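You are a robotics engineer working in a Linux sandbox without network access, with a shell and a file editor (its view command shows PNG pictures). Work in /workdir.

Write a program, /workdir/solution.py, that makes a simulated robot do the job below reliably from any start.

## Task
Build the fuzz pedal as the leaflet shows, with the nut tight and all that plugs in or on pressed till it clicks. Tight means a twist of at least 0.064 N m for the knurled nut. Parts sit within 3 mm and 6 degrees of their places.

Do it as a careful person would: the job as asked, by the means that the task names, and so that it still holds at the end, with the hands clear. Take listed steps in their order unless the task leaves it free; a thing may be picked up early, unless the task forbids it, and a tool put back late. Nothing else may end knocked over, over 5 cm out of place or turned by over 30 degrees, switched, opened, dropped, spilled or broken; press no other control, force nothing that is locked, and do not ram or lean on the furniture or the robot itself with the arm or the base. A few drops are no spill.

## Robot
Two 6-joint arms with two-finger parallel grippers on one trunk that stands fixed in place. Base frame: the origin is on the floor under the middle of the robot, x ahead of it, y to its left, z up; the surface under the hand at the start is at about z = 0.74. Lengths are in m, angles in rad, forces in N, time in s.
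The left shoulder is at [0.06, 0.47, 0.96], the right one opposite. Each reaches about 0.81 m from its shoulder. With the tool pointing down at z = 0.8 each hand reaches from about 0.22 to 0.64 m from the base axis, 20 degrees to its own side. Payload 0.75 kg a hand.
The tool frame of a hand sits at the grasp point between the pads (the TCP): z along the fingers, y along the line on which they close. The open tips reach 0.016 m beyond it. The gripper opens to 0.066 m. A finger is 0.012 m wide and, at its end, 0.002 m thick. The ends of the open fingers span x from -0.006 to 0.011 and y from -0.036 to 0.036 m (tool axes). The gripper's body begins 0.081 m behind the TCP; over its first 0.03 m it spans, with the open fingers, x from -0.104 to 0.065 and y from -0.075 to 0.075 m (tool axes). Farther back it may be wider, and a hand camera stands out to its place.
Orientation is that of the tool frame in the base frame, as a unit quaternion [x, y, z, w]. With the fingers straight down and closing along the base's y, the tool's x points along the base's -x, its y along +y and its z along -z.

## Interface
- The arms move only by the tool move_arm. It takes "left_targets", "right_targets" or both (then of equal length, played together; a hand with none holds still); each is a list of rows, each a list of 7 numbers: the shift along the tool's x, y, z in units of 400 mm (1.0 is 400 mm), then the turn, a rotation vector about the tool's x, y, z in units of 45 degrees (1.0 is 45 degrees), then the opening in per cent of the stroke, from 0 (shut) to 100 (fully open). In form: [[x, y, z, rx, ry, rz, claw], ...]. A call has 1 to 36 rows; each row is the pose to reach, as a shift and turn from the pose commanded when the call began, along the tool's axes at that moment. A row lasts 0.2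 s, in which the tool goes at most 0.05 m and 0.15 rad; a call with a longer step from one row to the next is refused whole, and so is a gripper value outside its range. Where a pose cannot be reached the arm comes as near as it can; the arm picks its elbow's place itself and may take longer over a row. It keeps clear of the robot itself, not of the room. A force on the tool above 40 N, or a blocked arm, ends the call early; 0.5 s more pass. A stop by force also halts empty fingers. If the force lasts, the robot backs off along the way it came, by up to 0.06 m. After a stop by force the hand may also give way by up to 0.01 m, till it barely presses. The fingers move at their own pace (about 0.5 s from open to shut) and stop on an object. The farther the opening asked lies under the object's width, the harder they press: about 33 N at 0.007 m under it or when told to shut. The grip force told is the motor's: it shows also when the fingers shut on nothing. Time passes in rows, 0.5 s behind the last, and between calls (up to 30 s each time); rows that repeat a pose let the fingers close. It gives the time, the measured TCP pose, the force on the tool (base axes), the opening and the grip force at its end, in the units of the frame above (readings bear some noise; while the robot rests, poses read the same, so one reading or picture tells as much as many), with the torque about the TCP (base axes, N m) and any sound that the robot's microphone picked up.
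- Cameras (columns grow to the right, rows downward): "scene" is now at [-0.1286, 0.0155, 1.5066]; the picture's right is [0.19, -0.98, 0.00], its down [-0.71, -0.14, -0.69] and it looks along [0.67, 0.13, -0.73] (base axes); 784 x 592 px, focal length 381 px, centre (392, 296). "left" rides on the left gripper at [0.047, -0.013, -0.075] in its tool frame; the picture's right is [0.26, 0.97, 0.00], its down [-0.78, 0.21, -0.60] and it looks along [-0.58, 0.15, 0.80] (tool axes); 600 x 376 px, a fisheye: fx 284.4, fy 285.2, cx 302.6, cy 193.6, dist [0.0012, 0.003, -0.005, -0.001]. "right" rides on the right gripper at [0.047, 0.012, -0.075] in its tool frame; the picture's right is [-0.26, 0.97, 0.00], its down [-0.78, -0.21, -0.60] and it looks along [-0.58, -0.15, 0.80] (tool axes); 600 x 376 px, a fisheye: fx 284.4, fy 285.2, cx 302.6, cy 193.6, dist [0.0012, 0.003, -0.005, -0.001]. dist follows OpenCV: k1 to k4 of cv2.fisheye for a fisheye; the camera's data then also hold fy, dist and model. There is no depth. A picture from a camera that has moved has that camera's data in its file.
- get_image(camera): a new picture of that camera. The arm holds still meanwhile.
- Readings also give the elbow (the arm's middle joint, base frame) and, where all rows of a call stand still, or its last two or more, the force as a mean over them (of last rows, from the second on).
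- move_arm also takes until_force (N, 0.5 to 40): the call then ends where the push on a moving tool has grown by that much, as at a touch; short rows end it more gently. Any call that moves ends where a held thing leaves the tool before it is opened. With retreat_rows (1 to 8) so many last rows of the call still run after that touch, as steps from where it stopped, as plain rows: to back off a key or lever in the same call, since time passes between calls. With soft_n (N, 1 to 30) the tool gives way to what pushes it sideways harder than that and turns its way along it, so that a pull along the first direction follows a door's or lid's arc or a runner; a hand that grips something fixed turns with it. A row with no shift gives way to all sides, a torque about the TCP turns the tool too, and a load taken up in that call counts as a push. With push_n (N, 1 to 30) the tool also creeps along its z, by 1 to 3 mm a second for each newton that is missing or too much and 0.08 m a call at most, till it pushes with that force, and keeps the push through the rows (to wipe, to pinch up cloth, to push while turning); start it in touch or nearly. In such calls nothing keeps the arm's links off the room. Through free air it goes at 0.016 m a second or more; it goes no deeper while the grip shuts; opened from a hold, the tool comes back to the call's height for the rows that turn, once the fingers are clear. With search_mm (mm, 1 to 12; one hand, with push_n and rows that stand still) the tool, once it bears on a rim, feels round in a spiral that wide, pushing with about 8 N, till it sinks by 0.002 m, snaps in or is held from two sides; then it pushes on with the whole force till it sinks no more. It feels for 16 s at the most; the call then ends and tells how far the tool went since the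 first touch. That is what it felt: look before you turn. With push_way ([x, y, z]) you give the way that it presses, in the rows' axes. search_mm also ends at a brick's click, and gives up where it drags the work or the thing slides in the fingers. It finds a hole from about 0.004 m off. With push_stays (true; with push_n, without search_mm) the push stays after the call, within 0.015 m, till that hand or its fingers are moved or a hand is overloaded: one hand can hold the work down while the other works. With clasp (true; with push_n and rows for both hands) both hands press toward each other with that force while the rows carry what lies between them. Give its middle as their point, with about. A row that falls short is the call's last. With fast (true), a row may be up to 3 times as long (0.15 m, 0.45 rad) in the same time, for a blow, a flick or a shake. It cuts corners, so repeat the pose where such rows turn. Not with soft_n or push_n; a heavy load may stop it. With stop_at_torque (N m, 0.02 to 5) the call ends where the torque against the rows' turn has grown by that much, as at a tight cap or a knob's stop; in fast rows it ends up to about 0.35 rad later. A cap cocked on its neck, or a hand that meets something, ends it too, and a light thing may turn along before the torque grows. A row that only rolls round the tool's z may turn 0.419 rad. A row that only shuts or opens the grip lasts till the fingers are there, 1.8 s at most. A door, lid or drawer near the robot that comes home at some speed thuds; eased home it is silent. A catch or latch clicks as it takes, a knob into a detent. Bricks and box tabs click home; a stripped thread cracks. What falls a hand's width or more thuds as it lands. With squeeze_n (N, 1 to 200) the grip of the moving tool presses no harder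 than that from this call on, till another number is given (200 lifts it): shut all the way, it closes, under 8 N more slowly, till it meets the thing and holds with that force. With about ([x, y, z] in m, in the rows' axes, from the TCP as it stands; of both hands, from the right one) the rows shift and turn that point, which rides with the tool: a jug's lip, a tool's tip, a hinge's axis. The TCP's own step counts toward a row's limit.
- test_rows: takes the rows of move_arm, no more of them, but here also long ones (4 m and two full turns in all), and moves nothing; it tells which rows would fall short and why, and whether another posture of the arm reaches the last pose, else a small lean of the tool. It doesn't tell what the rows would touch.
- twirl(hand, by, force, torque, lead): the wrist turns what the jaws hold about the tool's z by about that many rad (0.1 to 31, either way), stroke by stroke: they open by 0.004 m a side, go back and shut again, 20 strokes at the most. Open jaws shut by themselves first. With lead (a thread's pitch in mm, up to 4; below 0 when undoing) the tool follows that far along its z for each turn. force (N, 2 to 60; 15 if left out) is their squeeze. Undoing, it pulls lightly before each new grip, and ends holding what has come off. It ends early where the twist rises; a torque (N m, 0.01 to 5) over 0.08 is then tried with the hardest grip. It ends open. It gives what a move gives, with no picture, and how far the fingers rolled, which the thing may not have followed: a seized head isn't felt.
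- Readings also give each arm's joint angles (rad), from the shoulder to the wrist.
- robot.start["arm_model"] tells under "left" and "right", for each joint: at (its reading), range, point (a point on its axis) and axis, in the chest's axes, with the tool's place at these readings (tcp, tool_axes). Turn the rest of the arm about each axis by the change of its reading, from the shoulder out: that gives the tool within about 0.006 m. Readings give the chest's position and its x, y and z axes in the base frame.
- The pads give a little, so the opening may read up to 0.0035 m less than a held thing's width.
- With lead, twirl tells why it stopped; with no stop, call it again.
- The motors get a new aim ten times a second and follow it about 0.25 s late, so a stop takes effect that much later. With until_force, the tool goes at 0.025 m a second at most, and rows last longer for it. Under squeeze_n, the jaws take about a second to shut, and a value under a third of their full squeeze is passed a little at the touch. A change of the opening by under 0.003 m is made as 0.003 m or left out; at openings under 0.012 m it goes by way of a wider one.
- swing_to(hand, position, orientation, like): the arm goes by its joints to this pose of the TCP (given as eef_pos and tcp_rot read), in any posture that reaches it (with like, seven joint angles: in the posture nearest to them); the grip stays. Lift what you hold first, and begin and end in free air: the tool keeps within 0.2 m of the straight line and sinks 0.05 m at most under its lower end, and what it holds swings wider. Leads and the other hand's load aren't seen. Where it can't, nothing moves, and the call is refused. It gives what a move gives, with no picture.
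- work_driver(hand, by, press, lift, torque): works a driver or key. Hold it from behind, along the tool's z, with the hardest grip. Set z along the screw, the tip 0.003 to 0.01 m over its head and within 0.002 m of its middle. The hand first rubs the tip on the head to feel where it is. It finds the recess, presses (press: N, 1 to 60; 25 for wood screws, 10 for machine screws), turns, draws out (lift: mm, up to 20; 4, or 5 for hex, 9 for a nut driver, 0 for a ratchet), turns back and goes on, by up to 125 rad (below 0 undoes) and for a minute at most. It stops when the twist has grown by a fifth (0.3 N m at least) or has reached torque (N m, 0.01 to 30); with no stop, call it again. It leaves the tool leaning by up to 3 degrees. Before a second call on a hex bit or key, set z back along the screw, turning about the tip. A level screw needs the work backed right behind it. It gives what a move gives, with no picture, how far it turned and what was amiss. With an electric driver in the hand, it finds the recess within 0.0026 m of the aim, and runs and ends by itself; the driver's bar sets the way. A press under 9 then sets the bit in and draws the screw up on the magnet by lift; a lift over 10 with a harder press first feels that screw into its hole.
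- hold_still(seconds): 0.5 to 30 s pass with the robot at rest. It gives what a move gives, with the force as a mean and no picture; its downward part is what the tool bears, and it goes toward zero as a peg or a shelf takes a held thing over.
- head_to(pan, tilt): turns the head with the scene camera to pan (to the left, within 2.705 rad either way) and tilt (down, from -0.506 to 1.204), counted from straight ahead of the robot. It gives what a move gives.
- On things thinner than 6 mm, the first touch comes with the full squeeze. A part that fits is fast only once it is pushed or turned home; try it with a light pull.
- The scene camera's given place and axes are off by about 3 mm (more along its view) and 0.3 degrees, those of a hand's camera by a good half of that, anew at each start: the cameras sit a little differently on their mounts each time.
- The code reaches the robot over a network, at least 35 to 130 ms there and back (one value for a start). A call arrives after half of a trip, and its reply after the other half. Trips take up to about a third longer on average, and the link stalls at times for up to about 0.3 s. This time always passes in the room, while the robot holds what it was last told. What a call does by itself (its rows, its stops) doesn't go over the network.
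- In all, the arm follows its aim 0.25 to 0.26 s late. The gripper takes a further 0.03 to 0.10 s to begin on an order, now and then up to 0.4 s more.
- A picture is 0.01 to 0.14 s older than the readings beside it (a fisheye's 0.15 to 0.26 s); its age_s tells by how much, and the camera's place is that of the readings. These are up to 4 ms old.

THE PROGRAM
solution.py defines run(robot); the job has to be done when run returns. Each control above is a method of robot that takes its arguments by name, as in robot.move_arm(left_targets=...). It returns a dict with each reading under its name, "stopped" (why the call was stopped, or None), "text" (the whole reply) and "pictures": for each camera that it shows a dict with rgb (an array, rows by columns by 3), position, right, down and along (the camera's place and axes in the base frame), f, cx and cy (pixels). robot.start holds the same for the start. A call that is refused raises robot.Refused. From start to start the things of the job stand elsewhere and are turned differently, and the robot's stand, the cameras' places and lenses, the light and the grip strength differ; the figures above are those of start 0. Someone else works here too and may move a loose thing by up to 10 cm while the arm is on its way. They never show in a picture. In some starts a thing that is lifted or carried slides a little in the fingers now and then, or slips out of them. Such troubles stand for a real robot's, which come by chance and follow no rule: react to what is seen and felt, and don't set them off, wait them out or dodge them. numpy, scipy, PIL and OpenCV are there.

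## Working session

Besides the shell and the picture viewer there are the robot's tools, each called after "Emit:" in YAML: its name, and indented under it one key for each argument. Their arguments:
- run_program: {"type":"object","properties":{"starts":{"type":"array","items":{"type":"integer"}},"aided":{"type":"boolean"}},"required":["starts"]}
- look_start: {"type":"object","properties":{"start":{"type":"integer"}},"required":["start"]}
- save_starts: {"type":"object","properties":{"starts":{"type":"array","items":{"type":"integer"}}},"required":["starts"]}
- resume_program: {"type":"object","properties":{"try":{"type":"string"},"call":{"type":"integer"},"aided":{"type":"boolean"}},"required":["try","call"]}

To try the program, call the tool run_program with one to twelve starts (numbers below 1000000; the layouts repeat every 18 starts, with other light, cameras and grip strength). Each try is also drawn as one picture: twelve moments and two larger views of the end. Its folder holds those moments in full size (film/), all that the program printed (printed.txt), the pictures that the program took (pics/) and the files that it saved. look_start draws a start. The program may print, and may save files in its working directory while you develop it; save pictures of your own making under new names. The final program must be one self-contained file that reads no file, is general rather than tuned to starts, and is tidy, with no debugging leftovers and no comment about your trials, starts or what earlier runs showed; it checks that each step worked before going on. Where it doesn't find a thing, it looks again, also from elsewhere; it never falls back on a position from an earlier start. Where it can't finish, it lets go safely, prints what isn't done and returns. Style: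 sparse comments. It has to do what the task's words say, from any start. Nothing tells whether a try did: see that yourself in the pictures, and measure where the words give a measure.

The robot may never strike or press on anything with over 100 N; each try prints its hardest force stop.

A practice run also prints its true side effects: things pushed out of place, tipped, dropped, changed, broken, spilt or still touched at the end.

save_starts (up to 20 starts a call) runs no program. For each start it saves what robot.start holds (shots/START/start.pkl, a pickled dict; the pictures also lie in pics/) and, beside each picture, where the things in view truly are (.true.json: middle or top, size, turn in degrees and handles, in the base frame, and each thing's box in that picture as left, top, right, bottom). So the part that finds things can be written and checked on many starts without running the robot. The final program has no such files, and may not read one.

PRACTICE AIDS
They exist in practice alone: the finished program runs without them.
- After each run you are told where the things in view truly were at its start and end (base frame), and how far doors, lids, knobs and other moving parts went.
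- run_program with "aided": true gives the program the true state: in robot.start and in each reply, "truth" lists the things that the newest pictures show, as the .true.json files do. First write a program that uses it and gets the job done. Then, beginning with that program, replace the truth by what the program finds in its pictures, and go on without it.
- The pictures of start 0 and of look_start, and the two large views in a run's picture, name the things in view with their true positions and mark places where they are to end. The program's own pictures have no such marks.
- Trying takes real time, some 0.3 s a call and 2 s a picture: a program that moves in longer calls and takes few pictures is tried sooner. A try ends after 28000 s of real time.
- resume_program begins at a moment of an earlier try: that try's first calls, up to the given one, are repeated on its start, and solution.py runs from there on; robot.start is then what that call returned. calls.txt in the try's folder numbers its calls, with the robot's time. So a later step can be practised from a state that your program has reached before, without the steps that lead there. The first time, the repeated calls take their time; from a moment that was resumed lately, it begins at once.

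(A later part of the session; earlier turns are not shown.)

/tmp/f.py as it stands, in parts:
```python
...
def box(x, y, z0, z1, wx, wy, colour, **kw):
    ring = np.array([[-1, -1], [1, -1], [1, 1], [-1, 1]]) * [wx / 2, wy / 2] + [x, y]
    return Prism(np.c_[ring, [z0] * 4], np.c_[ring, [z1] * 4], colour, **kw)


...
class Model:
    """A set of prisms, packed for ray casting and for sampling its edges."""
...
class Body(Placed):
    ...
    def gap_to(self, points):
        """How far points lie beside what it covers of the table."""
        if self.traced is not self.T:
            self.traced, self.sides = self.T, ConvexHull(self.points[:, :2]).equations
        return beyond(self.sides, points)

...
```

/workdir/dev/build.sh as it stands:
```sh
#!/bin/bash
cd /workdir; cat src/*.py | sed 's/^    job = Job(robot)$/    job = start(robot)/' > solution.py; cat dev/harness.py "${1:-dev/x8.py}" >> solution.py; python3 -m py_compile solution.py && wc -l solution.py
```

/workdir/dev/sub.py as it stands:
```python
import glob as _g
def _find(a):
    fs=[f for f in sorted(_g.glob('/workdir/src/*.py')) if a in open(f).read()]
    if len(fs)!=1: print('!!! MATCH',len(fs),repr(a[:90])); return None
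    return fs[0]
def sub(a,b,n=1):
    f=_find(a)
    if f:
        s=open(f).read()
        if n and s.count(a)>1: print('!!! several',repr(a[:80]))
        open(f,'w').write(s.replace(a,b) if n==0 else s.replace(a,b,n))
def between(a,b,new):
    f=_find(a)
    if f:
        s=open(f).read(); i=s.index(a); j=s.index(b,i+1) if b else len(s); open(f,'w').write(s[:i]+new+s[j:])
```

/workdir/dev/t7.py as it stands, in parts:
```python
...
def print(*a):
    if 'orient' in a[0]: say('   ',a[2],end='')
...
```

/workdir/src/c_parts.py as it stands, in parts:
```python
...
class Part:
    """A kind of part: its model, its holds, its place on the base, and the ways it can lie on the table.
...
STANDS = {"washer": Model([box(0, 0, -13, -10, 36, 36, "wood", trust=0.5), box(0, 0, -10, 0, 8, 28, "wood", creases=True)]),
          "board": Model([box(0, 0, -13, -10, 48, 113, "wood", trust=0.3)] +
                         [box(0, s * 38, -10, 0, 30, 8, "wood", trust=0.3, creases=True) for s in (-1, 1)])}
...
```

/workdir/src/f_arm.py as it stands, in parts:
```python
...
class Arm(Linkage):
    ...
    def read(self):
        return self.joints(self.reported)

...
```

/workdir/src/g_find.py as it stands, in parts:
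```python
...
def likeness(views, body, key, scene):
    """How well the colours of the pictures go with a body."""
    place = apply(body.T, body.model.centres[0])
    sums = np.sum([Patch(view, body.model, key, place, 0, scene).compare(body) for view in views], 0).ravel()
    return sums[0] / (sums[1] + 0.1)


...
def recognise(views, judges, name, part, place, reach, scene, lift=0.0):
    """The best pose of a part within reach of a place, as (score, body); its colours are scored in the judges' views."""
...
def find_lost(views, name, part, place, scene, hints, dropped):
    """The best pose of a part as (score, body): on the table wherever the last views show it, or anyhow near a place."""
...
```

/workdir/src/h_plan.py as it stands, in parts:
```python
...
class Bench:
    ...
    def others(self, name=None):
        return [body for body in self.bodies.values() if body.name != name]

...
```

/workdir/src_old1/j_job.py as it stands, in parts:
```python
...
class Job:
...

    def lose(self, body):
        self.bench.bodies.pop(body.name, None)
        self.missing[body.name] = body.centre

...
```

```bash
cd /workdir && sed -n 1,330p src/j_job.py
```

```text
# ---------------------------------------------------------------- the job

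SURVEY = np.array([[0.72, -0.27, 2.43, -0.04, 1.09, -0.57], [0.26, 0.24, 1.74, -0.12, 1.2, -1.52],
                   [0.44, 0.58, 1.25, -0.2, 1.1, -2.63], [0.76, 0.27, 1.83, -0.13, 1.05, -1.79],
                   [0.97, 0.37, 1.74, 0.02, 0.98, -0.61], [0.9, 0.56, 1.41, -0.3, 1.11, -0.14],
                   [0.74, 0.71, 1.24, -0.06, 0.97, -0.02], [0.77, 0.7, 1.22, 0.3, 1.29, 0.74],
                   [0.59, 0.92, 0.73, -0.02, 1.43, 0.07], [0.33, 0.46, 1.46, 0.04, 1.34, 0.05],
                   [0.56, 0.39, 1.63, 0.13, 1.09, 1.56], [0.65, 0.17, 1.98, 0.02, 0.88, 2.73],
                   [0.24, 0.38, 1.55, 0.01, 0.92, 2.8]])
PARKED = np.array([0.0, -0.2, 1.79, 0.0, 1.55, 0.0])
HOVER, NUT_STROKE, THREAD = 0.04, 1.5 * pi, 14.5 * pi
MISHAPS = Trouble, ValueError, LookupError, cv2.error  # A picture that shows too little can upset a fit.
DITHER = np.c_[[0, 0, 1, -1, 0, 0, 1, -1, 1, -1], [0, 0, 0, 0, 1, -1, 1, -1, -1, 1], np.zeros((10, 4))] * MM


class Job:
    def __init__(self, robot):
        readings, self.sounds = dict(robot.start), []
        self.arms = [Arm(robot, hand, readings, self.sounds) for hand in HANDS]
        self.bench, self.active, self.move, self.troubled = Bench(), None, None, False
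        self.planner = Planner(self.bench, self.arms)
        self.fitted, self.sure, self.excused = [], False, 0
        self.dropped, self.misfits, self.rolls, self.baffled = set(), 0, 0, False
        self.turned, self.twists, self.tight = 0.0, [], False

    @property
    def pedal(self):
        return self.bench.bodies["base"]

    @property
    def unlatched(self):
        """How many fitted parts are not clicked in, going by the snaps and pops heard."""
        clicked = self.sounds.count("snap") - self.sounds.count("pop") + self.excused
        return sum(KIT[name].clicks for name in self.fitted) - clicked

    @property
    def thread_left(self):
        """How far the nut should still be over its place."""
        return max(6 * MM - self.turned / (2 * pi) * 0.9 * MM, 0)

    @property
    def undone(self):
        steps = [f"fit the {name}" for name in ORDER if name not in self.fitted]
        return steps + ["tighten the nut"] * (not self.tight) + ["press all parts home"] * (self.unlatched + self.excused > 0)

    def use(self, arm):
        """Only one hand at a time is over the table."""
        if self.active not in (None, arm):
            self.bench.travel(self.active, self.active.forward(PARKED))
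        self.active = arm

    def survey(self):
        for arm in self.arms:
            self.bench.travel(arm, arm.forward(PARKED))
        views = []
        for arm in self.arms:
            self.use(arm)
            own = []
            for q in SURVEY:
                self.bench.travel(arm, arm.forward(q))
                own.append(arm.look())
            arm.balance = balance_colours(own)
            arm.refresh(own[0])
            arm.mount = fit_mount(own)
            views += [arm.view(view.picture, view.read, view.gap) for view in own]
        found = find_kit(views)
        print({n: round(float(s), 2) for n, (s, b) in found.items()})  #D
        for name in KIT:
            score, body = found.get(name, (0, None))
            if score > 0.45:
                self.bench.bodies[name] = body
            else:
                self.bench.missing[name] = body.centre if body else np.array([0.42, 0, TABLE])
        for body in self.bench.others():
            self.bench.adopt(body, views)
        self.bench.mark_out()

    def peer(self, place, earlier, height=0.085):
        """A close view of a place, or None if no hand gets there."""
        arm, T = self.planner.viewpoint(place, earlier, self.active, height)
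        if arm:
            self.use(arm)
            arm.opening = STROKE
            self.bench.travel(arm, T)
            return arm.look()

    def seek(self, name, last, places=(), lenience=0.0):
        """Looks for a part where it was last known to be, then at further places; if it is found, gives the views."""
        part, scene, views, leads = self.planner.parts[name], self.bench.others(name), [], []
        queue, best = [last] * 3 + list(places), (0.3, None)
        home = self.fitted and name != "base" and Body(name, part.model, self.pedal.T @ part.place)
        while queue:
            place = queue.pop(0) * [1, 1, 0] + TABLE * UP
            view = self.peer(place, views, max(0.085, 1.4 * part.model.radius))
            if not view:
                continue
            views.append(view)
            score, body = find_lost(views, name, part, place, scene, [best[1], home], name in self.dropped)
            if body: note("search", views[-1], [body], scene, score, np.r_[body.centre - last, 0, 0, 0]); dump(f"seek{len(NOTES) - 1}", (views, name, place, scene)); print("     up", body.T[2, :3], body.perched)  #D
            if body and part.model.large:
                score -= 4 * max(self.bench.outside(body.centre), 0)  # The floor beyond the table can pass for a large part.
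            best = max(best, (score, body), key=SCORE)
            if score > 0.28 and hypot(*(body.centre - place)[:2]) > 0.04:
                if all(np.linalg.norm(body.centre - lead) > 0.03 for lead in leads):
                    leads.append(body.centre)
                    queue[:0] = [body.centre] * 2
            elif len(views) > 1 and score > max(max(0.6 - 0.05 * len(views), 0.42 - 0.015 * len(views), 0.3) - lenience, best[0] - 0.1):
                self.bench.adopt(body, views)
                body.vouched = True
                return views
            if len(views) % 6 == 0 and best[1]:
                queue.insert(0, best[1].centre)
                best = max(0.3, best[0] - 0.1), best[1]

    def search(self, name):
        """Finds a missing part, and any of its neighbours that it has pushed."""
        last, places = self.bench.missing[name], grid(np.arange(0.24, 0.62, 0.09), np.arange(-0.36, 0.37, 0.09), [TABLE])
        views = self.seek(name, last, sorted(places[self.bench.outside(places) < 0.06], key=lambda place: np.linalg.norm(place - last)))
        views = views or self.seek(name, last, [last] * 6, lenience=0.1)
        if not views:
            raise Stuck(f"the {name} cannot be found")
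        for other in self.bench.others(name):
            scene = self.bench.others(other.name)
            near = other.name in KIT and other.gap_to(np.vstack([last, self.bench.bodies[name].points])).min() < 0.02
            showing = best_views(views, other.centre, scene, 2, views) if near else []
            if showing: print("   neighbour", other.name, round(fit_lying(showing, other.at(other.T), scene, (3, 1.5)), 2))  #D
            if showing and fit_lying(showing, other.at(other.T), scene, (3, 1.5)) < 0.35:
                self.seek(other.name, other.centre)

    def holding(self, arm):
        return abs(arm.gap - self.move.width) < 3 * MM

    def back_off(self):
        """After trouble: the hand clear of everything, and empty."""
        arm = self.active
        if arm.load and self.holding(arm) and self.move.returns < 2:
            self.move.returns += 1
            arm.line(raised(arm.tool, 0.02), learn=0)
            self.move.goal = self.move.body.T
            self.put_down(self.move)
            self.bench.lose(self.move.body)
            return
        if arm.load:
            self.bench.lose(arm.load.at(arm.tool @ arm.load.T))
            self.dropped.add(arm.load.name)
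            arm.load = None
        if not arm.opening:
            arm.relax()
            arm.grip(arm.gap + LET_GO)
        with suppress(Trouble):
            arm.line(raised(arm.tool, 0.03), learn=0)

    def locate(self, body, view):
        """Corrects the pose of a body on the table from a close view."""
        part, scene = self.planner.parts[body.name], self.bench.others(body.name)
        trial, centre = body.at(body.T), body.centre
        shift = best_shift([Outline(view, trial, scene)], 14)
        trial.shift(np.r_[view.on_level(view.project(centre) + shift, centre[2]) - centre, 0, 0, 0])
        support = fit_lying([view], trial, scene, (4, 2.5, 1.5))
        score = max(support, (support + likeness([view], trial, part.key, scene)) / 2)
        if body.name.endswith("knob") and body.T[2, 2] > 0.9:
            trial.T = trial.T @ pose(R=rot_z(pointer_angle(view, trial)))
        if body.name.endswith("jack"):
            turned = trial.at(trial.T)
            trial = turned if orient([view], turned, scene) > 0.01 else trial
        if not part.turns and abs(body.T[2, 2]) > 0.9:
            trial.T = pose(trial.T[:3, 3], body.T[:3, :3])
        note("locate", view, [trial], scene, score, offset(trial.T, body.T))  #D
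        if score > 0.3:
            body.T = trial.T
        elif not body.vouched:
            self.bench.lose(body)
            raise Trouble(f"the {body.name} is not where it was")

    def notice(self, view):
        """Gives up the place of each part whose colour a view shows where the table should be bare."""
        look = self.bench.bare(view)
        for body in self.bench.others():
            part = self.planner.parts.get(body.name)
            if part and part.key not in ("white", "black") and not body.vouched:
                if 9 * (agreement(look, COLOURS.index(part.key)) > 0.3).sum() > 250 + part.area / 10:
                    self.bench.lose(body)
        if self.bench.missing:
            raise Trouble(f"the {' or the '.join(self.bench.missing)} seems to have been moved")

    def inspect(self, arm, view):
        """Corrects the pose of the load in the hand; tells whether it still sits as it was gripped."""
        load, key = arm.load, self.planner.parts[arm.load.name].key
        tool, scene = view.T @ inv(arm.mount), self.bench.others(load.name)

        def trial(start, shift, turn, reaches=(6, 4, 2.5, 1.5)):
            body = load.at(tool @ start)
            fit = Fit(scene).free(body, shift, turn, axes=tool[:3, :3]).see([view], [body]).solve(reaches)
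            return max(fit.support() - 0.1, (fit.support() + likeness([view], body, key, scene)) / 2), inv(tool) @ body.T

        def strayed(T):
            before, now = (view.project(apply(tool @ P, load.model.points)) for P in (self.move.held, T))
            tipped = angle_between(T[:3, 2], self.move.held[:3, 2]) / DEG
            return max(np.linalg.norm(now - before, axis=1).mean(), 0.6 * tipped) > 6 + 2 * self.move.alarms

        score, T = trial(self.move.held, [0.8, 0.2, 1.5 if load.model.large else 0.12], [0.3, 0.4, self.move.play])
        if self.move.regarded:
            unmoved = trial(self.move.held, 0.1, 0.3, (1.5,))
            print("      unmoved", round(unmoved[0], 2), round(score, 2))  #D
            score, T = unmoved if unmoved[0] > score - 0.05 else (score, T)
        if score < 0.33 or strayed(T):
            slides = itertools.product((0, 3, -3, 6, -6), (0, 4), (0, 12, -12))
            starts = [pose(FINGERTIP + [x * MM, 0, z * MM], rot_y(turn * DEG)) @ pose(-FINGERTIP) @ self.move.held for x, z, turn in slides]
            other, slid = max((trial(start, [2, 0.3, 1.5], [1.5, 5, 3]) for start in starts), key=SCORE)
            print("   slid?", round(score, 2), round(other, 2), offset(slid, self.move.held) * np.repeat([1e3, 1 / DEG], 3))  #D
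            plain = other > score + 0.08 + 0.07 * self.move.alarms and (other > 0.4 or score < 0.2)
            if plain if strayed(slid) else other > score + 0.15 or strayed(T):
                score, T = other, slid
        firm = not strayed(T)
        note(f"inspect {firm}", view, [load.at(tool @ T)], scene, score, offset(T, self.move.held))  #D
        if load.name.endswith("knob") and (tool @ T)[2, 2] > 0.9:
            T = T @ pose(R=rot_z(pointer_angle(view, load.at(tool @ T))))
            print("      pointer", round(offset(T, self.move.held)[5] / DEG, 1))  #D
        load.T = T
        return firm

    def straddle(self, arm, T, body):
        """Brings the open fingers down to T, a second time if they miss it; tells whether nothing was in their way."""
        tips = apply(T, hull(arm.opening))[:, 2].min() - body.points[:, 2].min()
        goal = raised(T, -1.5 * MM * (-0.5 * MM < tips < 1.2 * MM))
        for first in (True, False):
            arm.line(withdrawn(goal, 0.018), learn=0.8 * first)
            if body.name in STANDS:
                arm.descend(T, np.array([9, 5, 2]) * MM)
            arm.line(goal, learn=0)
            miss = arm.miss(T)
            print("straddle", miss * 1e3)  #D
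            if miss[2] < -4 * MM or miss[2] < 2 * MM and hypot(*miss[:2]) < 2.5 * MM:
                break
            goal = nudge(goal, np.r_[miss * 0.8 * first, 0, 0, 0])
        if -4 * MM < miss[2] < -1 * MM:
            arm.line(raised(goal, 0.8 * miss[2]), learn=0)
        return arm.miss(T)[2] > -4 * MM

    def regard(self, move):
        """Looks at the load over the bare table; unless it has tipped, how it sits there becomes its seat."""
        arm, loose = move.arm, self.planner.parts[move.body.name].drop
        firm = self.inspect(arm, arm.look())
        if not firm and angle_between(arm.load.T[:3, 2], move.held[:3, 2]) > (15 if loose else 4) * DEG:
            return False
        yaw = heading(move.held[:3, :3].T @ arm.load.T[:3, 0])
        move.held = arm.load.T if loose else pose(arm.load.T[:3, 3], move.held[:3, :3] @ rot_z(yaw * (move.play > 1)))
        move.regarded = True
        return True

    def take(self, move):
        arm, body, self.move = move.arm, move.body, move
        self.use(arm)
        arm.opening = move.width + move.spare
        self.bench.travel(arm, raised(body.T @ move.grasp, HOVER))
        view = arm.look()
        self.locate(body, view)
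        self.notice(view)
        T = body.T @ move.grasp
        turned = np.linalg.norm(offset(T, arm.tool)[3:]) > 25 * DEG
        if turned or arm.leeway(T) < -0.03 or self.bench.clearance(T, arm.opening, body.name, ground=False) < 0.3:
            raise Trouble(f"the {body.name} needs another grasp")
        if self.straddle(arm, T, body):
            arm.grip(0)
        print("take", arm.hand, body.name, "miss", arm.miss(T) * 1e3, "tilt", round(angle_between(T[:3, 2], -UP) / DEG))  #D
        print("gap", arm.gap, move.width, arm.reading("grip_force"), "miss", arm.miss(T) * 1e3)  #D
        if arm.opening or not 0.6 * move.width < arm.gap < move.width + 3 * MM:
            arm.grip(move.width + move.spare)
            self.bench.lose(body)
            raise Trouble(f"the {body.name} is not in the fingers")
        held, move.width = inv(arm.tool) @ body.T, arm.gap + 1 * MM
        held[1, 3] = inv(move.grasp)[1, 3]
        move.held = pose(held[:3, 3], inv(move.grasp)[:3, :3])
        arm.load = body.at(move.held)
        del self.bench.bodies[body.name]
        arm.line(raised(arm.tool, 0.02))
        return self.regard(move)

    def let_go(self, move):
        """Opens as far as there is room, and farther if the fingers still bear on something."""
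        arm = move.arm
        body, arm.load = arm.load.at(arm.tool @ arm.load.T), None
        room = {spare: min(self.bench.clearance(arm.tool, move.width + spare, None, False), 1) for spare in (10 * MM, 7 * MM, LET_GO)}
        arm.relax()
        arm.grip(move.width + max(room, key=lambda spare: room[spare] + 10 * spare))
        for _ in range(3):
            if arm.reading("grip_force") > 3:
                arm.grip(arm.opening + 4 * MM)
        print("let go", arm.gap, arm.reading("grip_force"))  #D
        return body

    def put_down(self, move):
        arm, droop = move.arm, move.arm.droop
        level = arm.load.at(move.goal).points[:, 2].min()

        def landing():
            T = move.goal @ inv(arm.load.T)
            if arm.leeway(T) < -0.02 or self.bench.clearance(T, move.width, None, ground=False) < 0 or \
                    angle_between(T[:3, 2], (move.goal @ move.grasp)[:3, 2]) > 10 * DEG:
                T = move.goal @ move.grasp
            return raised(T, max(level - apply(T, arm.load.points)[:, 2].min(), TABLE - apply(T, hull(move.width))[:, 2].min()))

        self.bench.travel(arm, raised(landing(), 0.012))
        print("over", arm.miss(landing()) * 1e3, arm.reading("ft_force"))  #D
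        if -arm.miss(landing())[2] < 0.024:
            self.inspect(arm, arm.look())
            arm.line(raised(landing(), -1.5 * MM), stride=0.006, learn=0)
        print("put", arm.miss(landing()) * 1e3, arm.reading("ft_force"), "tilt", round(angle_between(landing()[:3, 2], -UP) / DEG))  #D
        if -arm.miss(landing())[2] > 0.012:
            arm.droop = droop
            raise Knock(f"something is in the way of the {arm.load.name}")
        body = settled(self.let_go(move))
        body.T = raised(body.T, level - body.points[:, 2].min())
        self.bench.bodies[body.name] = body
        righted = angle_between(move.body.T[2, :3], move.goal[2, :3]) > 0.3 and KIT[body.name].rests[0] is UPRIGHT
        if move.body.perched or righted:
            self.bench.lose(body)
        arm.line(withdrawn(arm.tool, 0.02))

    def sight(self, arm, views):
        """Corrects the pedal's pose from close views."""
        for view in views if arm.load else ():
            view.others = [arm.load.at(view.T @ inv(arm.mount) @ arm.load.T)]
        fit, T = fit_pedal(views, self.pedal, self.bench.others("base"))
        note("sight", views[-1], [self.pedal.at(T)], self.bench.others("base"), fit.least_support(), offset(T, self.pedal.T))  #D
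        if fit.support() < 0.2 or fit.least_support() < 0.25 and not self.pedal.vouched:
            self.bench.lose(self.pedal)
            raise Trouble("the pedal is not where it was")
```

```bash
cd /workdir && cat dev/harness.py dev/x8.py; grep -n '"washer"' src/c_parts.py; grep -n '"board"' src/c_parts.py; ls runs/087_start259 ; ls -d runs/08[0-7]*/ck* | head -5; nproc
```

```text
# ================= development harness =================
import pickle, os, time, io
np.set_printoptions(precision=2, suppress=True, linewidth=200)
BORING = ("left_", "right_", "chest", "head", "time_s", "left joints", "right joints")


say = print
if "draw" not in globals():
    LOGFILE = open("log.txt", "w", buffering=1)

    def print(*a):
        say(*a, file=LOGFILE)


class Tap:
    def __init__(self, robot):
        self.__dict__.update(robot=robot, start=robot.start, count=0, Refused=robot.Refused, quiet=False)

    def __getattr__(self, name):
        def call(**kw):
            self.count += 1
            r = getattr(self.robot, name)(**kw)
            if name == "get_image": TRUTH[:] = r.get("truth", [])
            extra = [l for l in r["text"].split("\n") if l and not l.startswith(BORING) and (name != "get_image" or "heard" in l)]
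            if extra:
                print(f"   [{self.count} {name}]", " | ".join(extra))
            return r
        return call


class Pk(pickle.Pickler):
    def persistent_id(self, o):
        if isinstance(o, Tap): return ("robot",)
        if isinstance(o, type) and globals().get(o.__name__) is o and o.__module__ == __name__: return ("class", o.__name__)
        if isinstance(o, Model):
            for k, p in KIT.items():
                if p.model is o: return ("kit", k)
            for k, m in FINGERS.items():
                if m is o: return ("finger", k)
        if isinstance(o, np.ndarray) and o.ndim == 3 and o.dtype == np.uint8:
            if id(o) not in SAVED:
                SAVED[id(o)] = o, f"{HERE}/im{len(SAVED):04d}.png"
                cv2.imwrite(SAVED[id(o)][1], o[:, :, ::-1])
            return ("im", SAVED[id(o)][1])
        return None

    def reducer_override(self, o):
        if isinstance(o, View):
            return object.__new__, (View,), {k: v for k, v in o.__dict__.items() if k not in ("look", "clear")}
        if type(o).__module__ == __name__ and not isinstance(o, (type, Exception)) and hasattr(o, "__dict__"):
            return object.__new__, (type(o),), o.__dict__
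        return NotImplemented


SAVED, HERE, LOADED = {}, os.getcwd(), {}


def dump(name, o):
    with open(name + ".pkl", "wb") as f:
        Pk(f).dump(o)


def load(path, robot=None):
    class Un(pickle.Unpickler):
        def persistent_load(self, k):
            if k[0] == "robot": return robot
            if k[0] == "class": return globals()[k[1]]
            if k[0] == "kit": return KIT[k[1]].model
            if k[0] == "finger": return FINGERS[k[1]]
            f = k[1] if os.path.exists(k[1]) else os.path.join(os.path.dirname(path), os.path.basename(k[1]))
            if f not in LOADED:
                LOADED[f] = np.ascontiguousarray(cv2.imread(f)[:, :, ::-1]); SAVED[id(LOADED[f])] = LOADED[f], f
            return LOADED[f]
    return Un(open(path, "rb")).load()


def checkpoint(job, tag=""):
    n = job.arms[0].robot.count
    dump(f"ck{n}", job)
    print(f"== checkpoint {n} {tag} t={job.arms[0].readings['time_s']} real={time.time() - T0:.0f}")


def resume(robot, path):
    tap = Tap(robot)
    tap.count = int(path.split("ck")[-1][:-4])
    return load(path, tap)


T0 = time.time()
NOTES, TRUTH = [], []


def note(tag, view, bodies, scene, score, d):
    print(f"  note {len(NOTES)} {tag} {bodies[0].name} score {score:.2f} d", d[:3] * 1e3, d[3:] / DEG)
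    NOTES.append((tag, copy.copy(view), [b.at(b.T) for b in bodies], [b.at(b.T) for b in scene], score))
    dump(f"note{len(NOTES) - 1}", NOTES[-1])
    if TRUTH: pickle.dump(TRUTH, open(f"truth{len(NOTES) - 1}.pkl", "wb"))
    NOTES[-1] = None



LOG, plain_send = [], Arm.send


def logged_send(self, aims, **options):
    text = plain_send(self, aims, **options)
    LOG.append((self.hand, self.aim_known and not options, self.aim, self.read, self.reading("ft_force"), self.reading("moment"), self.lean.copy()))
    pickle.dump(LOG, open("log.pkl", "wb"))
    return text


Arm.send = logged_send


LAST = None


def start(robot):
    return Job(Tap(robot))


def finish(job):
    say(f"fitted {len(job.fitted)} unlatched {job.unlatched} pops {job.sounds.count('pop')} tight {job.tight} real {time.time() - T0:.0f} cpu {time.process_time():.0f} mem {__import__('resource').getrusage(0).ru_maxrss // 1024}")
96:        "washer": Part(ring(0, 1.6, 22, "white"), "white", 240,
128:         "switch", "cover", "washer", "nut", "cap", "blue knob", "yellow knob", "red knob"]
129:STANDS = {"washer": Model([box(0, 0, -13, -10, 36, 36, "wood", trust=0.5), box(0, 0, -10, 0, 8, 28, "wood", creases=True)]),
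162:         "washer": Mark(np.vstack([grid([-4, 4], np.linspace(-13, 13, 14), [-2, -5, -8]), grid([-3, 0, 3], [-14, 14], [-2, -5, -8])]),
164:ALIKE = {"jack": (0, 90, 180, 270), "nut": (0, 180), "washer": (0, 180)}
53:    prisms = [box(0, 0, 0, 2, 52, 105, "board")]
85:        "board": Part(board_prisms(), "board", 3000,
127:ORDER = ["battery", "board", "transistor 1", "transistor 2", "black jack", "white jack", "blue pot", "yellow pot", "red pot",
130:          "board": Model([box(0, 0, -13, -10, 48, 113, "wood", trust=0.3)] +
calls.txt
film
film.png
pics
printed.txt
solution.py
runs/080_start186/ck1001.pkl
runs/080_start186/ck1040.pkl
runs/080_start186/ck118.pkl
runs/080_start186/ck148.pkl
runs/080_start186/ck229.pkl
2
```

```bash
cd /workdir && sed -n 96,99p src/c_parts.py; sed -n 85,88p src/c_parts.py; grep -n "PALETTE\b" -A14 src/a_geom.py src/b_model.py src/d_vision.py | head -70; grep -n "def agreement" -A22 src/*.py; grep -n "class Part" -A14 src/*.py; python3 - <<'E'
import cv2, numpy as np
d='runs/087_start259/pics/'
ims=[cv2.imread(d+n+'_right.png') for n in ('718','720','723','726')]
cv2.imwrite('pics/m.png', np.vstack([np.hstack(ims[:2]),np.hstack(ims[2:])]))
E
```

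```text
        "washer": Part(ring(0, 1.6, 22, "white"), "white", 240,
                       [Hold((0, 0, 0.8), None, 22, [depth], merit) for depth, merit in ((4, 0), (0.3, -3))],
                       socket("switch", COVER_Z + 30), 18, turns=0, drop=4.5, clicks=False),
        "nut": Part(ring(0, 8, 20.6, "black"), "black", 280, [Hold((0, 0, 4.5), None, 20.6, [3])],
        "board": Part(board_prisms(), "board", 3000,
                      [Hold((0, y, 1), 0, 52, [3.5], -abs(y) / 30) for y in (0, 14, -9)] + [Hold((0, -7, 3), 0, 52, [2], -1.5)],
                      (0, BOARD_Y, BOARD_Z), 6),
        "switch": Part([box(0, 0, 0, 15, 17, 17, "purple", **SOLID), disc(0, 0, 15, 28.5, 11.6, "steel", trust=0.3),
src/b_model.py:4:PALETTE = {
src/b_model.py-5-    "table": (130, 130, 130), "finger": (28, 26, 24), "black": (38, 38, 40), "white": (200, 197, 188),
src/b_model.py-6-    "steel": (140, 138, 136), "plate": (120, 118, 116), "hole": (60, 60, 60), "red": (160, 42, 36),
src/b_model.py-7-    "yellow": (180, 140, 35), "blue": (47, 73, 155), "purple": (95, 55, 135), "green": (35, 140, 60),
src/b_model.py-8-    "board": (45, 100, 58), "gold": (165, 125, 55), "brass": (160, 115, 35), "orange": (205, 100, 40),
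src/b_model.py-9-    "teal": (32, 85, 122), "cream": (175, 165, 140), "wood": (165, 125, 80), "gap": (110, 110, 110)}
src/b_model.py:10:COLOURS = list(PALETTE)
src/b_model.py-11-
src/b_model.py-12-
src/b_model.py-13-class Prism:
src/b_model.py-14-    """A convex solid between two polygons; trust weighs its outline in fits."""
src/b_model.py-15-
src/b_model.py-16-    def __init__(self, low, high, colour, trust=1.0, creases=False, rounding=0.0):
src/b_model.py-17-        n = len(low)
src/b_model.py-18-        self.colour, self.trust, self.creases, self.rounding = colour, trust, creases, rounding * MM
src/b_model.py-19-        self.points = np.vstack([low, high]) * MM
src/b_model.py-20-        faces = [[i, (i + 1) % n, (i + 1) % n + n, i + n] for i in range(n)] + [range(n), range(n, 2 * n)]
src/b_model.py-21-        self.centre = self.points.mean(0)
src/b_model.py-22-        self.radius = np.linalg.norm(self.points - self.centre, axis=1).max()
src/b_model.py-23-        planes = []
src/b_model.py-24-        for face in faces:
--
src/d_vision.py:10:TINTS = tint(np.array(list(PALETTE.values()), float))
src/d_vision.py-11-BARE, FINGER_COLOUR, BLACK, WHITE = (COLOURS.index(c) for c in ("table", "finger", "black", "white"))
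src/d_vision.py-12-
src/d_vision.py-13-
src/d_vision.py-14-def agreement(look, colour):
src/d_vision.py-15-    """How well (-1 to 1) pixels of View.look go with a colour of the palette."""
src/d_vision.py-16-    a, b, level = look[..., 0], look[..., 1], look[..., 2]
src/d_vision.py-17-    name, (ta, tb, _) = COLOURS[colour], TINTS[colour]
src/d_vision.py-18-    vivid = ramp(np.hypot(a, b), *((0.5, 0.8) if name == "orange" else (0.13, 0.33)))
src/d_vision.py-19-    if name == "gap":
src/d_vision.py-20-        return np.full_like(a, 0.4)
src/d_vision.py-21-    if hypot(ta, tb) > 0.4:
src/d_vision.py-22-        return 2 * vivid * np.exp(-(wrap(np.arctan2(b, a) - atan2(tb, ta)) / (17 * DEG)) ** 2) - 1
src/d_vision.py-23-    if name == "hole":
src/d_vision.py-24-        return 2 * ramp(-level, 0, 0.6) - 1
src/d_vision.py:14:def agreement(look, colour):
src/d_vision.py-15-    """How well (-1 to 1) pixels of View.look go with a colour of the palette."""
src/d_vision.py-16-    a, b, level = look[..., 0], look[..., 1], look[..., 2]
src/d_vision.py-17-    name, (ta, tb, _) = COLOURS[colour], TINTS[colour]
src/d_vision.py-18-    vivid = ramp(np.hypot(a, b), *((0.5, 0.8) if name == "orange" else (0.13, 0.33)))
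src/d_vision.py-19-    if name == "gap":
src/d_vision.py-20-        return np.full_like(a, 0.4)
src/d_vision.py-21-    if hypot(ta, tb) > 0.4:
src/d_vision.py-22-        return 2 * vivid * np.exp(-(wrap(np.arctan2(b, a) - atan2(tb, ta)) / (17 * DEG)) ** 2) - 1
src/d_vision.py-23-    if name == "hole":
src/d_vision.py-24-        return 2 * ramp(-level, 0, 0.6) - 1
src/d_vision.py-25-    if name == "black":
src/d_vision.py-26-        return 2 * ramp(-level, 0.1, 0.55) * (1 - vivid) - 1
src/d_vision.py-27-    if name in ("white", "cream"):
src/d_vision.py-28-        return 1.5 * ramp(level, -0.05, 0.25) * (1 - ramp(np.hypot(a, b), 0.3, 0.5)) - 0.5
src/d_vision.py-29-    if name == "steel":
src/d_vision.py-30-        return (1.6 * ramp(look[..., 3], 0.03, 0.12) - 0.6) * (1 - vivid) - 0.3 * vivid
src/d_vision.py-31-    return 0.4 - 1.4 * vivid
src/d_vision.py-32-
src/d_vision.py-33-
src/d_vision.py-34-class View(Placed):
src/d_vision.py-35-    """A picture with its camera's pose T; riders are bodies given in the camera's frame."""
src/d_vision.py-36-
src/c_parts.py:26:class Part:
src/c_parts.py-27-    """A kind of part: its model, its holds, its place on the base, and the ways it can lie on the table.
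src/c_parts.py-28-
src/c_parts.py-29-    area is that of its key colour in mm2; turns counts its equivalent turns about its axis (0: round);
src/c_parts.py-30-    it is let go drop mm over its place, and meets what takes it entry mm over that; bears is the push in N
src/c_parts.py-31-    that can be given through a grip on it.
src/c_parts.py-32-    """
src/c_parts.py-33-
src/c_parts.py-34-    def __init__(self, prisms, key, area, holds, place=(0, 0, 0), entry=0.0, yaw=0.0, turns=1, rests=(UPRIGHT,),
src/c_parts.py-35-                 drop=0.0, clicks=True, bears=26):
src/c_parts.py-36-        self.model, self.key, self.area, self.holds, self.turns, self.rests = Model(prisms), key, area, holds, turns, rests
src/c_parts.py-37-        self.place, self.entry, self.drop = pose(np.array(place) * MM, rot_z(yaw)), entry * MM, drop * MM
src/c_parts.py-38-        self.clicks, self.bears = clicks, bears
src/c_parts.py-39-
src/c_parts.py-40-
```

View /workdir/pics/m.png

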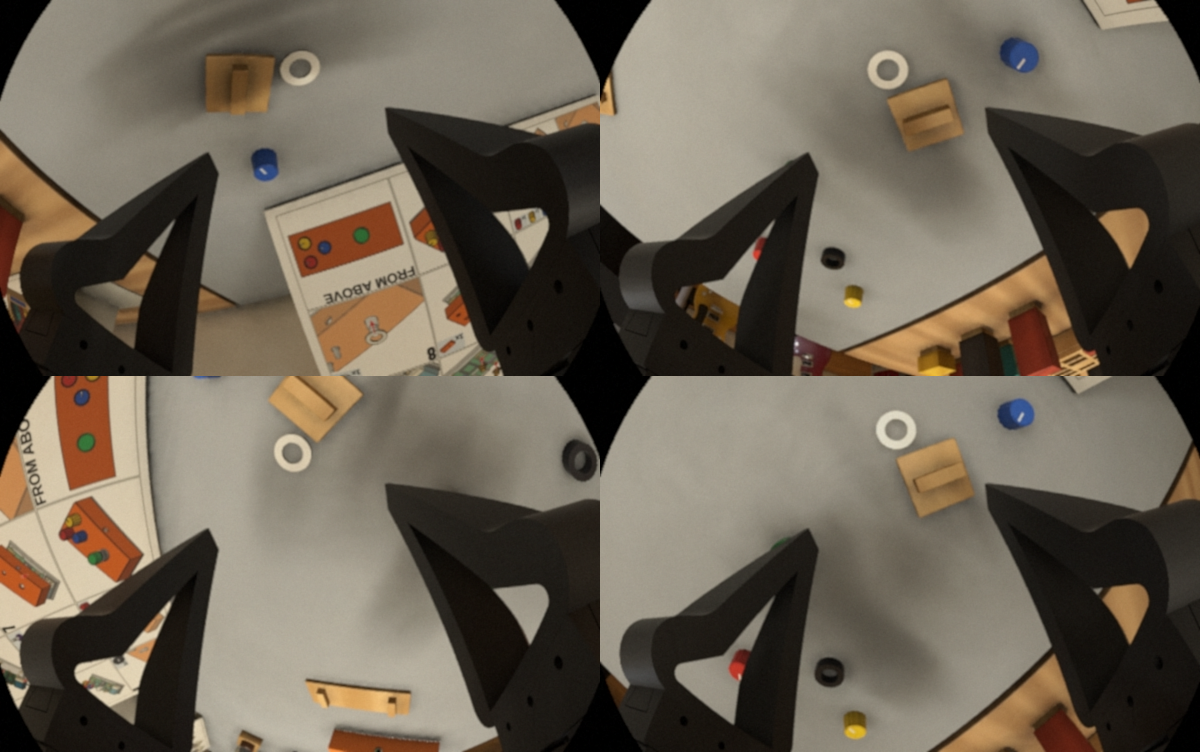

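```bash
cd /workdir && sed -n 330,800p src/j_job.py | grep -n "def " ; sed -n '/def step\|def attempt\|def advance\|def build\|def work\|def run/,$p' src/j_job.py | head -150
```

```text
4:    def sight_aside(self, arm, T):
15:    def aim(self, arm, place):
28:    def enter(self, arm, place, entry):
30:        def above():
51:    def peck(self, arm, T):
62:    def wiggle(self, arm, T, entry):
64:        def sunk():
81:    def seat(self, arm, T, part, patient):
97:    def install(self, move):
125:    def point(self, move, knob):
140:    def check(self, view, name, lift):
154:    def verify(self, name):
163:    def push(self, name):
188:    def mend(self, names):
195:    def spin(self, arm, pivot):
202:    def tighten(self, arm, pivot):
213:    def screw(self):
215:        def grasp(height):
243:    def recover(self):
250:    def persist(self, what, step, tries=12):
265:    def dislodge(self, body):
284:    def arrange(self):
294:    def may_be_rolled(self, name):
298:    def fit(self, name):
325:    def disown(self, name):
338:    def secure(self, name):
346:    def add(self, name):
365:    def build(self):
379:    def leave(self):
395:def run(robot):
    def build(self):
        if not self.bench.bodies:  #D<
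            self.survey()  #D>
            checkpoint(self, "survey")  #D
        if not self.fitted:  #D<
            self.persist("placing the base", self.arrange)  #D>
            checkpoint(self, "arranged")  #D
        for name in ORDER:
            if name in self.fitted and (name != "nut" or self.tight): continue  #D
            print("=====", name)  #D
            self.add(name)
            checkpoint(self, name)  #D
            if name == LAST: break  #D

    def leave(self):
        """Sets down what is still held, where it came from or else right below, and parks the hand."""
        arm = self.active
        if arm and (arm.load or self.troubled):
            with suppress(*MISHAPS):
                self.back_off()
        if arm and arm.load:
            with suppress(Trouble):
                arm.line(raised(arm.tool, self.bench.lift_needed(apply(raised(arm.tool, -1), arm.load.points), None) - 1.015), learn=0)
            with suppress(Trouble):
                self.let_go(self.move)
        for _ in range(3):
            with suppress(Trouble):
                self.use(None)


def run(robot):
    job = Job(robot)
    try:
        job.build()
    except Exception as problem:
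        print(f"Not done: {problem}. Still to do: {', '.join(job.undone)}.")
        import traceback; say("Not done", problem); print("CRASH" * (not isinstance(problem, Stuck)), traceback.format_exc())  #D
    job.leave()
    finish(job)  #D
```

```bash
cd /workdir && cp -r src src_bak14_before_stand && cat > dev/p1.py <<'E'
exec(open('/workdir/dev/sub.py').read())
sub('''STANDS = {"washer": Model([box(0, 0, -13, -10, 36, 36, "wood", trust=0.5), box(0, 0, -10, 0, 8, 28, "wood", creases=True)]),
          "board": Model([box(0, 0, -13, -10, 48, 113, "wood", trust=0.3)] +
                         [box(0, s * 38, -10, 0, 30, 8, "wood", trust=0.3, creases=True) for s in (-1, 1)])}
''', '''STANDS = {"washer": Model([box(0, 0, -13, -10, 36, 36, "wood", trust=0.5), box(0, 0, -10, 0, 8, 28, "wood", creases=True)]),
          "board": Model([box(0, 0, -13, -10, 48, 113, "wood", trust=0.3)] +
                         [box(0, s * 38, -10, 0, 30, 8, "wood", trust=0.3, creases=True) for s in (-1, 1)])}
EMPTY_STAND = {name: Part(stand.prisms, "wood", 0, [], turns=2) for name, stand in STANDS.items()}
''')
sub('''    def lose(self, body):
''', '''    def follow_stand(self, name, place, views):
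        """A stand at a place from which its part has gone may have moved as well; where the table shows instead, it is gone."""
        stand = self.bodies.get(f"{name} stand")
        if stand and stand.gap_to(place[None])[0] < 0.01:
            scene = [other for other in self.others() if not other.name.startswith(name)]
            score, found = recognise(views[:2], views, stand.name, EMPTY_STAND[name], stand.centre, 0.06, scene)
            print("   stand", round(score, 2), round(likeness(views, stand, "wood", scene), 2), found and (found.centre - stand.centre) * 1e3)  #D
            if score > 0.5:
                stand.T = found.T
            elif likeness(views, stand, "wood", scene) < -0.4:
                del self.bodies[stand.name]

    def lose(self, body):
''')
sub('''            views.append(view)
            score, body = find_lost(''', '''            views.append(view)
            if len(views) == 4:
                self.bench.follow_stand(name, last, views[:3])
                scene = self.bench.others(name)
            score, body = find_lost(''')
E
python3 dev/p1.py && dev/build.sh && sed -n 243,365p <(sed -n '330,$p' src/j_job.py)
```

```text
2762 solution.py
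            self.verify("nut")
        return self.tight or not self.sure

    def recover(self):
        if self.troubled:
            self.back_off()
            self.troubled = False
        while self.bench.missing:
            self.search(next(iter(self.bench.missing)))

    def persist(self, what, step, tries=12):
        """Repeats a step till it says that it is done, and recovers from trouble in between."""
        for _ in range(tries):
            try:
                self.recover()
                if step():
                    return
            except MISHAPS as trouble:
                print(f"Trouble with {what}: {trouble}")
                if not isinstance(trouble, Trouble): import traceback; print("CRASH", traceback.format_exc()); say("CRASH", trouble)  #D
                self.troubled = True
                if isinstance(trouble, Knock):
                    self.bench.doubt(self.active.tool[:3, 3])
        raise Stuck(f"{what} keeps failing")

    def dislodge(self, body):
        """A part that no hand can take is looked at again; the next time it is shoved into the open with shut fingertips."""
        self.bench.lose(body)
        self.baffled = not self.baffled
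        print("BAFFLED", body.name, self.baffled)  #D
        if not self.baffled:
            (arm, T), way, on_top = self.planner.way_out(body)
            self.use(arm)
            arm.opening = 0.0
            self.bench.travel(arm, raised(T, 0.02))
            arm.descend(T, np.array([14, 8, 5, 2]) * MM)
            if on_top:
                arm.bear_down(np.outer(np.linspace(-1, 1, 20).clip(0), way), 2)
            else:
                arm.line(nudge(T, np.r_[way, 0, 0, 0]), 0.005, learn=0)
            print("DRAG", on_top, way * 1e3, -arm.miss(T) * 1e3, arm.reading("ft_force"))  #D
            arm.line(raised(arm.tool, 0.025), learn=0)
            self.dropped.add(body.name)

    def arrange(self):
        """Makes one move toward a good place for the base; tells whether it is there."""
        there, move = self.planner.workplace()
        if move:
            self.take(move)
            self.put_down(move)
        elif not there:
            self.dislodge(self.pedal)
        return there

    def may_be_rolled(self, name):
        """A jack looks the same on its four long sides, but clicks in on only one."""
        return name.endswith("jack") and name in self.dropped

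    def fit(self, name):
        """Makes one move toward fitting a part; tells whether that has fitted it."""
        self.secure(name)
        body, planner = self.bench.bodies[name], self.planner
        if self.may_be_rolled(name) and self.rolls < self.misfits:
            body.T, self.rolls = rolled(body, 90), self.misfits
        move = planner.unstacking(name) or planner.boldly(lambda: planner.fitting(body) or planner.staging(body)) or planner.clearing(body)
        if not move:
            self.dislodge(body)
            return False
        arm, firm = move.arm, self.take(move)
        if not move.fits:
            self.put_down(move)
            return False
        for _ in range(4):
            room = self.bench.clearance(move.goal @ inv(arm.load.T), move.width, None, ground=False)
            if not firm or room < -1 and not KIT[name].drop:
                break
            with suppress(Slid):
                self.install(move)
                return True
            print("SLID")  #D
            self.bench.travel(arm, raised(body.T @ inv(move.held), 0.02))
            firm = self.regard(move)
            move.alarms += 1
        raise Trouble(f"the {name} sits badly in the fingers")

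    def disown(self, name):
        """Counts a part that does not sit right as loose again."""
        self.fitted.remove(name)
        self.planner.assemble(self.fitted)
        body = self.bench.bodies[name] = Body(name, KIT[name].model, self.pedal.T @ KIT[name].place)
        if name == "nut":
            self.turned, self.twists = 0.0, []
        if name.endswith("jack"):
            body.T = body.T @ pose(R=rot_z(pi))
        if not KIT[name].clicks:
            self.bench.lose(body)
            self.dropped.add(name)

    def secure(self, name):
        """If a fitted part was heard to come loose, presses those round this one's place till it clicks again."""
        nearest = sorted(reversed(self.fitted), key=lambda other: np.linalg.norm((KIT[other].place - KIT[name].place)[:2, 3]))
        nearest = [other for other in nearest if KIT[other].clicks]
        if not self.mend(nearest[:1] * 2 + nearest[1:] + nearest[:2]):
            print(f"A part near the {name} came loose and was not heard to click in again.")
            self.excused += self.unlatched

    def add(self, name):
        """Fits a part, anew if it does not sit right, and sees to it that all is still clicked in."""
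        self.misfits, self.rolls, self.pedal.vouched = 0, 0, False
        for chances in (2, 1, 0):
            self.persist(f"fitting the {name}", lambda: name in self.fitted or self.fit(name), 36)
            if not KIT[name].clicks:
                self.persist(f"checking the {name}", lambda: self.verify(name))
            if name == "nut" and self.sure:
                checkpoint(self, "nut on")  #D
                self.persist("tightening the nut", self.screw, 22)
            self.planner.assemble(self.fitted)
            if self.sure or KIT[name].clicks and self.mend([name] * 2):
                break
            if not chances:
                raise Stuck(f"the {name} does not sit right")
            print("DISOWN", name)  #D
            self.disown(name)
```

Emit:
run_program:
  starts: [259]

```text
start 259: the program ran to its end; ended at 1976 s after 1093 calls; force stops 0; side effects: none; picture: runs/088_start259/film.png
truly, at the start (base frame, m): pedal base middle [0.527, -0.155, 0.75], turned 91.0 degrees; pedal cover middle [0.357, -0.318, 0.755], turned -174.0 degrees; switch washer middle [0.602, -0.27, 0.754], turned -125.0 degrees; circuit board middle [0.478, -0.051, 0.756], turned -60.0 degrees; pedal battery middle [0.557, 0.059, 0.748], turned -82.0 degrees; transistor middle [0.616, -0.014, 0.745], turned 66.0 degrees; transistor middle [0.305, 0.074, 0.745], turned 136.0 degrees; white jack socket middle [0.381, -0.15, 0.747], turned -171.0 degrees; black jack socket middle [0.379, 0.108, 0.747], turned 40.0 degrees; red potentiometer middle [0.582, -0.072, 0.748], turned 47.0 degrees; yellow potentiometer middle [0.376, -0.023, 0.748], turned -106.0 degrees; blue potentiometer middle [0.686, 0.151, 0.748], turned -22.0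 degrees; foot switch middle [0.535, 0.134, 0.748], turned -146.0 degrees; knurled nut middle [0.463, -0.336, 0.744], turned -46.0 degrees; red knob middle [0.427, -0.285, 0.748], turned 125.0 degrees; yellow knob middle [0.434, -0.382, 0.748], turned -13.0 degrees
truly, at the end (base frame, m): pedal base middle [0.386, 0.047, 0.75], turned -61.0 degrees; pedal cover middle [0.387, 0.047, 0.76], turned -61.0 degrees; switch washer middle [0.367, 0.037, 0.776], turned -92.0 degrees; knurled nut middle [0.367, 0.037, 0.782], turned 135.0 degrees; red knob middle [0.428, 0.084, 0.785], turned -64.0 degrees; yellow knob middle [0.44, 0.061, 0.785], turned -61.0 degrees; blue knob middle [0.413, 0.061, 0.785], turned -62.0 degrees; switch topper middle [0.367, 0.037, 0.797], turned -52.0 degrees; thumb nut middle [0.474, 0.502, 0.906], turned -90.0 degrees; guard cage middle [0.474, 0.57, 0.857], turned -90.0 degrees; thumb nut middle [0.474, 0.638, 0.906], turned -90.0 degrees; valve shield middle [0.474, 0.57, 0.838], turned -90.0 degrees; black block middle [0.459, -0.563, 0.795], turned -90.0 degrees; yellow block middle [0.387, -0.563, 0.758], turned -89.0 degrees; red block middle [0.387, -0.635, 0.783], turned -86.0 degrees; red block middle [0.531, -0.563, 0.783], turned -92.0 degrees
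fitted 17 unlatched 0 pops 1 tight True real 1352 cpu 276 mem 326
```

```bash
cd /workdir && grep -n "Trouble\|stand \|===== washer\|search\|CRASH" runs/088_start259/log.txt | head -40; sed -n '/===== washer/,/===== nut/p' runs/088_start259/log.txt | head -70; ls runs/088_start259/ck*
```

```text
6:  note 0 search nut score 0.48 d [ 0.24 -0.01  0.34] [0. 0. 0.]
8:  note 1 search nut score 0.57 d [0.25 0.   0.38] [0. 0. 0.]
58:Trouble with fitting the battery: the battery does not go home
65:  note 19 search battery score 0.54 d [-1.35  1.62 -0.14] [0. 0. 0.]
67:  note 20 search battery score 0.54 d [-1.3   1.58 -0.18] [0. 0. 0.]
74:Trouble with fitting the battery: stopped in row 3 (left hand): the held thing left the tool; the commanded pose is now the measured one
75:  note 22 search battery score 0.54 d [  0.43   2.79 -20.86] [0. 0. 0.]
85:  note 23 search battery score 0.54 d [  0.49   2.77 -20.97] [0. 0. 0.]
121:Trouble with fitting the board: the board sits badly in the fingers
128:  note 36 search board score 0.68 d [-0.46 -1.05 -7.42] [0. 0. 0.]
130:  note 37 search board score 0.59 d [-1.06 -0.21 -6.95] [0. 0. 0.]
523:===== washer
===== washer
  note 149 locate washer score 0.74 d [-0.24  0.19  0.16] [0. 0. 0.]
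straddle [1.11 0.61 1.95]
take right washer miss [ 0.63 -0.04  1.67] tilt 21
gap 0.0202 0.022 30.0 miss [ 0.63 -0.04  1.67]
  note 150 inspect True washer score 0.50 d [ 0.18 -0.13 -0.04] [-0.02  0.04  0.05]
      unmoved 0.55 0.55
  note 151 inspect True washer score 0.55 d [-0.12 -0.05 -0.11] [-0.   -0.02  0.01]
  note 152 sight base score 0.51 d [2.03 0.15 1.22] [-0.31 -0.14  0.37]
      load on pedal [ 0.84 -6.42 31.02 -0.17  0.08 -0.17]
      unmoved 0.55 0.55
  note 153 inspect True washer score 0.55 d [-0.1  -0.05 -0.1 ] [-0.01 -0.06  0.02]
  note 154 sight base score 0.53 d [ 0.05 -0.16 -0.  ] [ 0.22 -0.36 -0.24]
      load on pedal [ 0.16  1.1  25.47 -0.82 -0.18  0.35]
ABOVE [-0.64  0.77 20.27]
ENTER 14.2 [ 0.41  1.34 14.54] [1.4 1.2 1.9]
ENTER 10.4 [ 0.31  0.13 10.13] [-0.4 -0.1  1.6]
ENTER 6.6 [-0.16  0.51  5.29] [-0.3  1.3  1.2]
ENTER 2.8 [-0.03 -0.06  3.09] [-2.1 -4.3  0.8]
ENTER -1.0 [0.55 0.58 2.19] [-4.7 -5.7  4.6]
let go 0.0311 0.3
  note 155 sight base score 0.59 d [ 0.08  0.08 -0.18] [-0.31 -0.08  0.15]
  note 156 check washer score 0.63 d [-0.27  0.22  1.69] [ 0.07 -0.05 -0.03]
== checkpoint 671 washer t=1175.0 real=795
===== nut
runs/088_start259/ck1034.pkl
runs/088_start259/ck1092.pkl
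runs/088_start259/ck166.pkl
runs/088_start259/ck243.pkl
runs/088_start259/ck292.pkl
runs/088_start259/ck342.pkl
runs/088_start259/ck364.pkl
runs/088_start259/ck402.pkl
runs/088_start259/ck451.pkl
runs/088_start259/ck502.pkl
runs/088_start259/ck554.pkl
runs/088_start259/ck59.pkl
runs/088_start259/ck590.pkl
runs/088_start259/ck644.pkl
runs/088_start259/ck671.pkl
runs/088_start259/ck693.pkl
runs/088_start259/ck76.pkl
runs/088_start259/ck901.pkl
runs/088_start259/ck937.pkl
runs/088_start259/ck984.pkl
```

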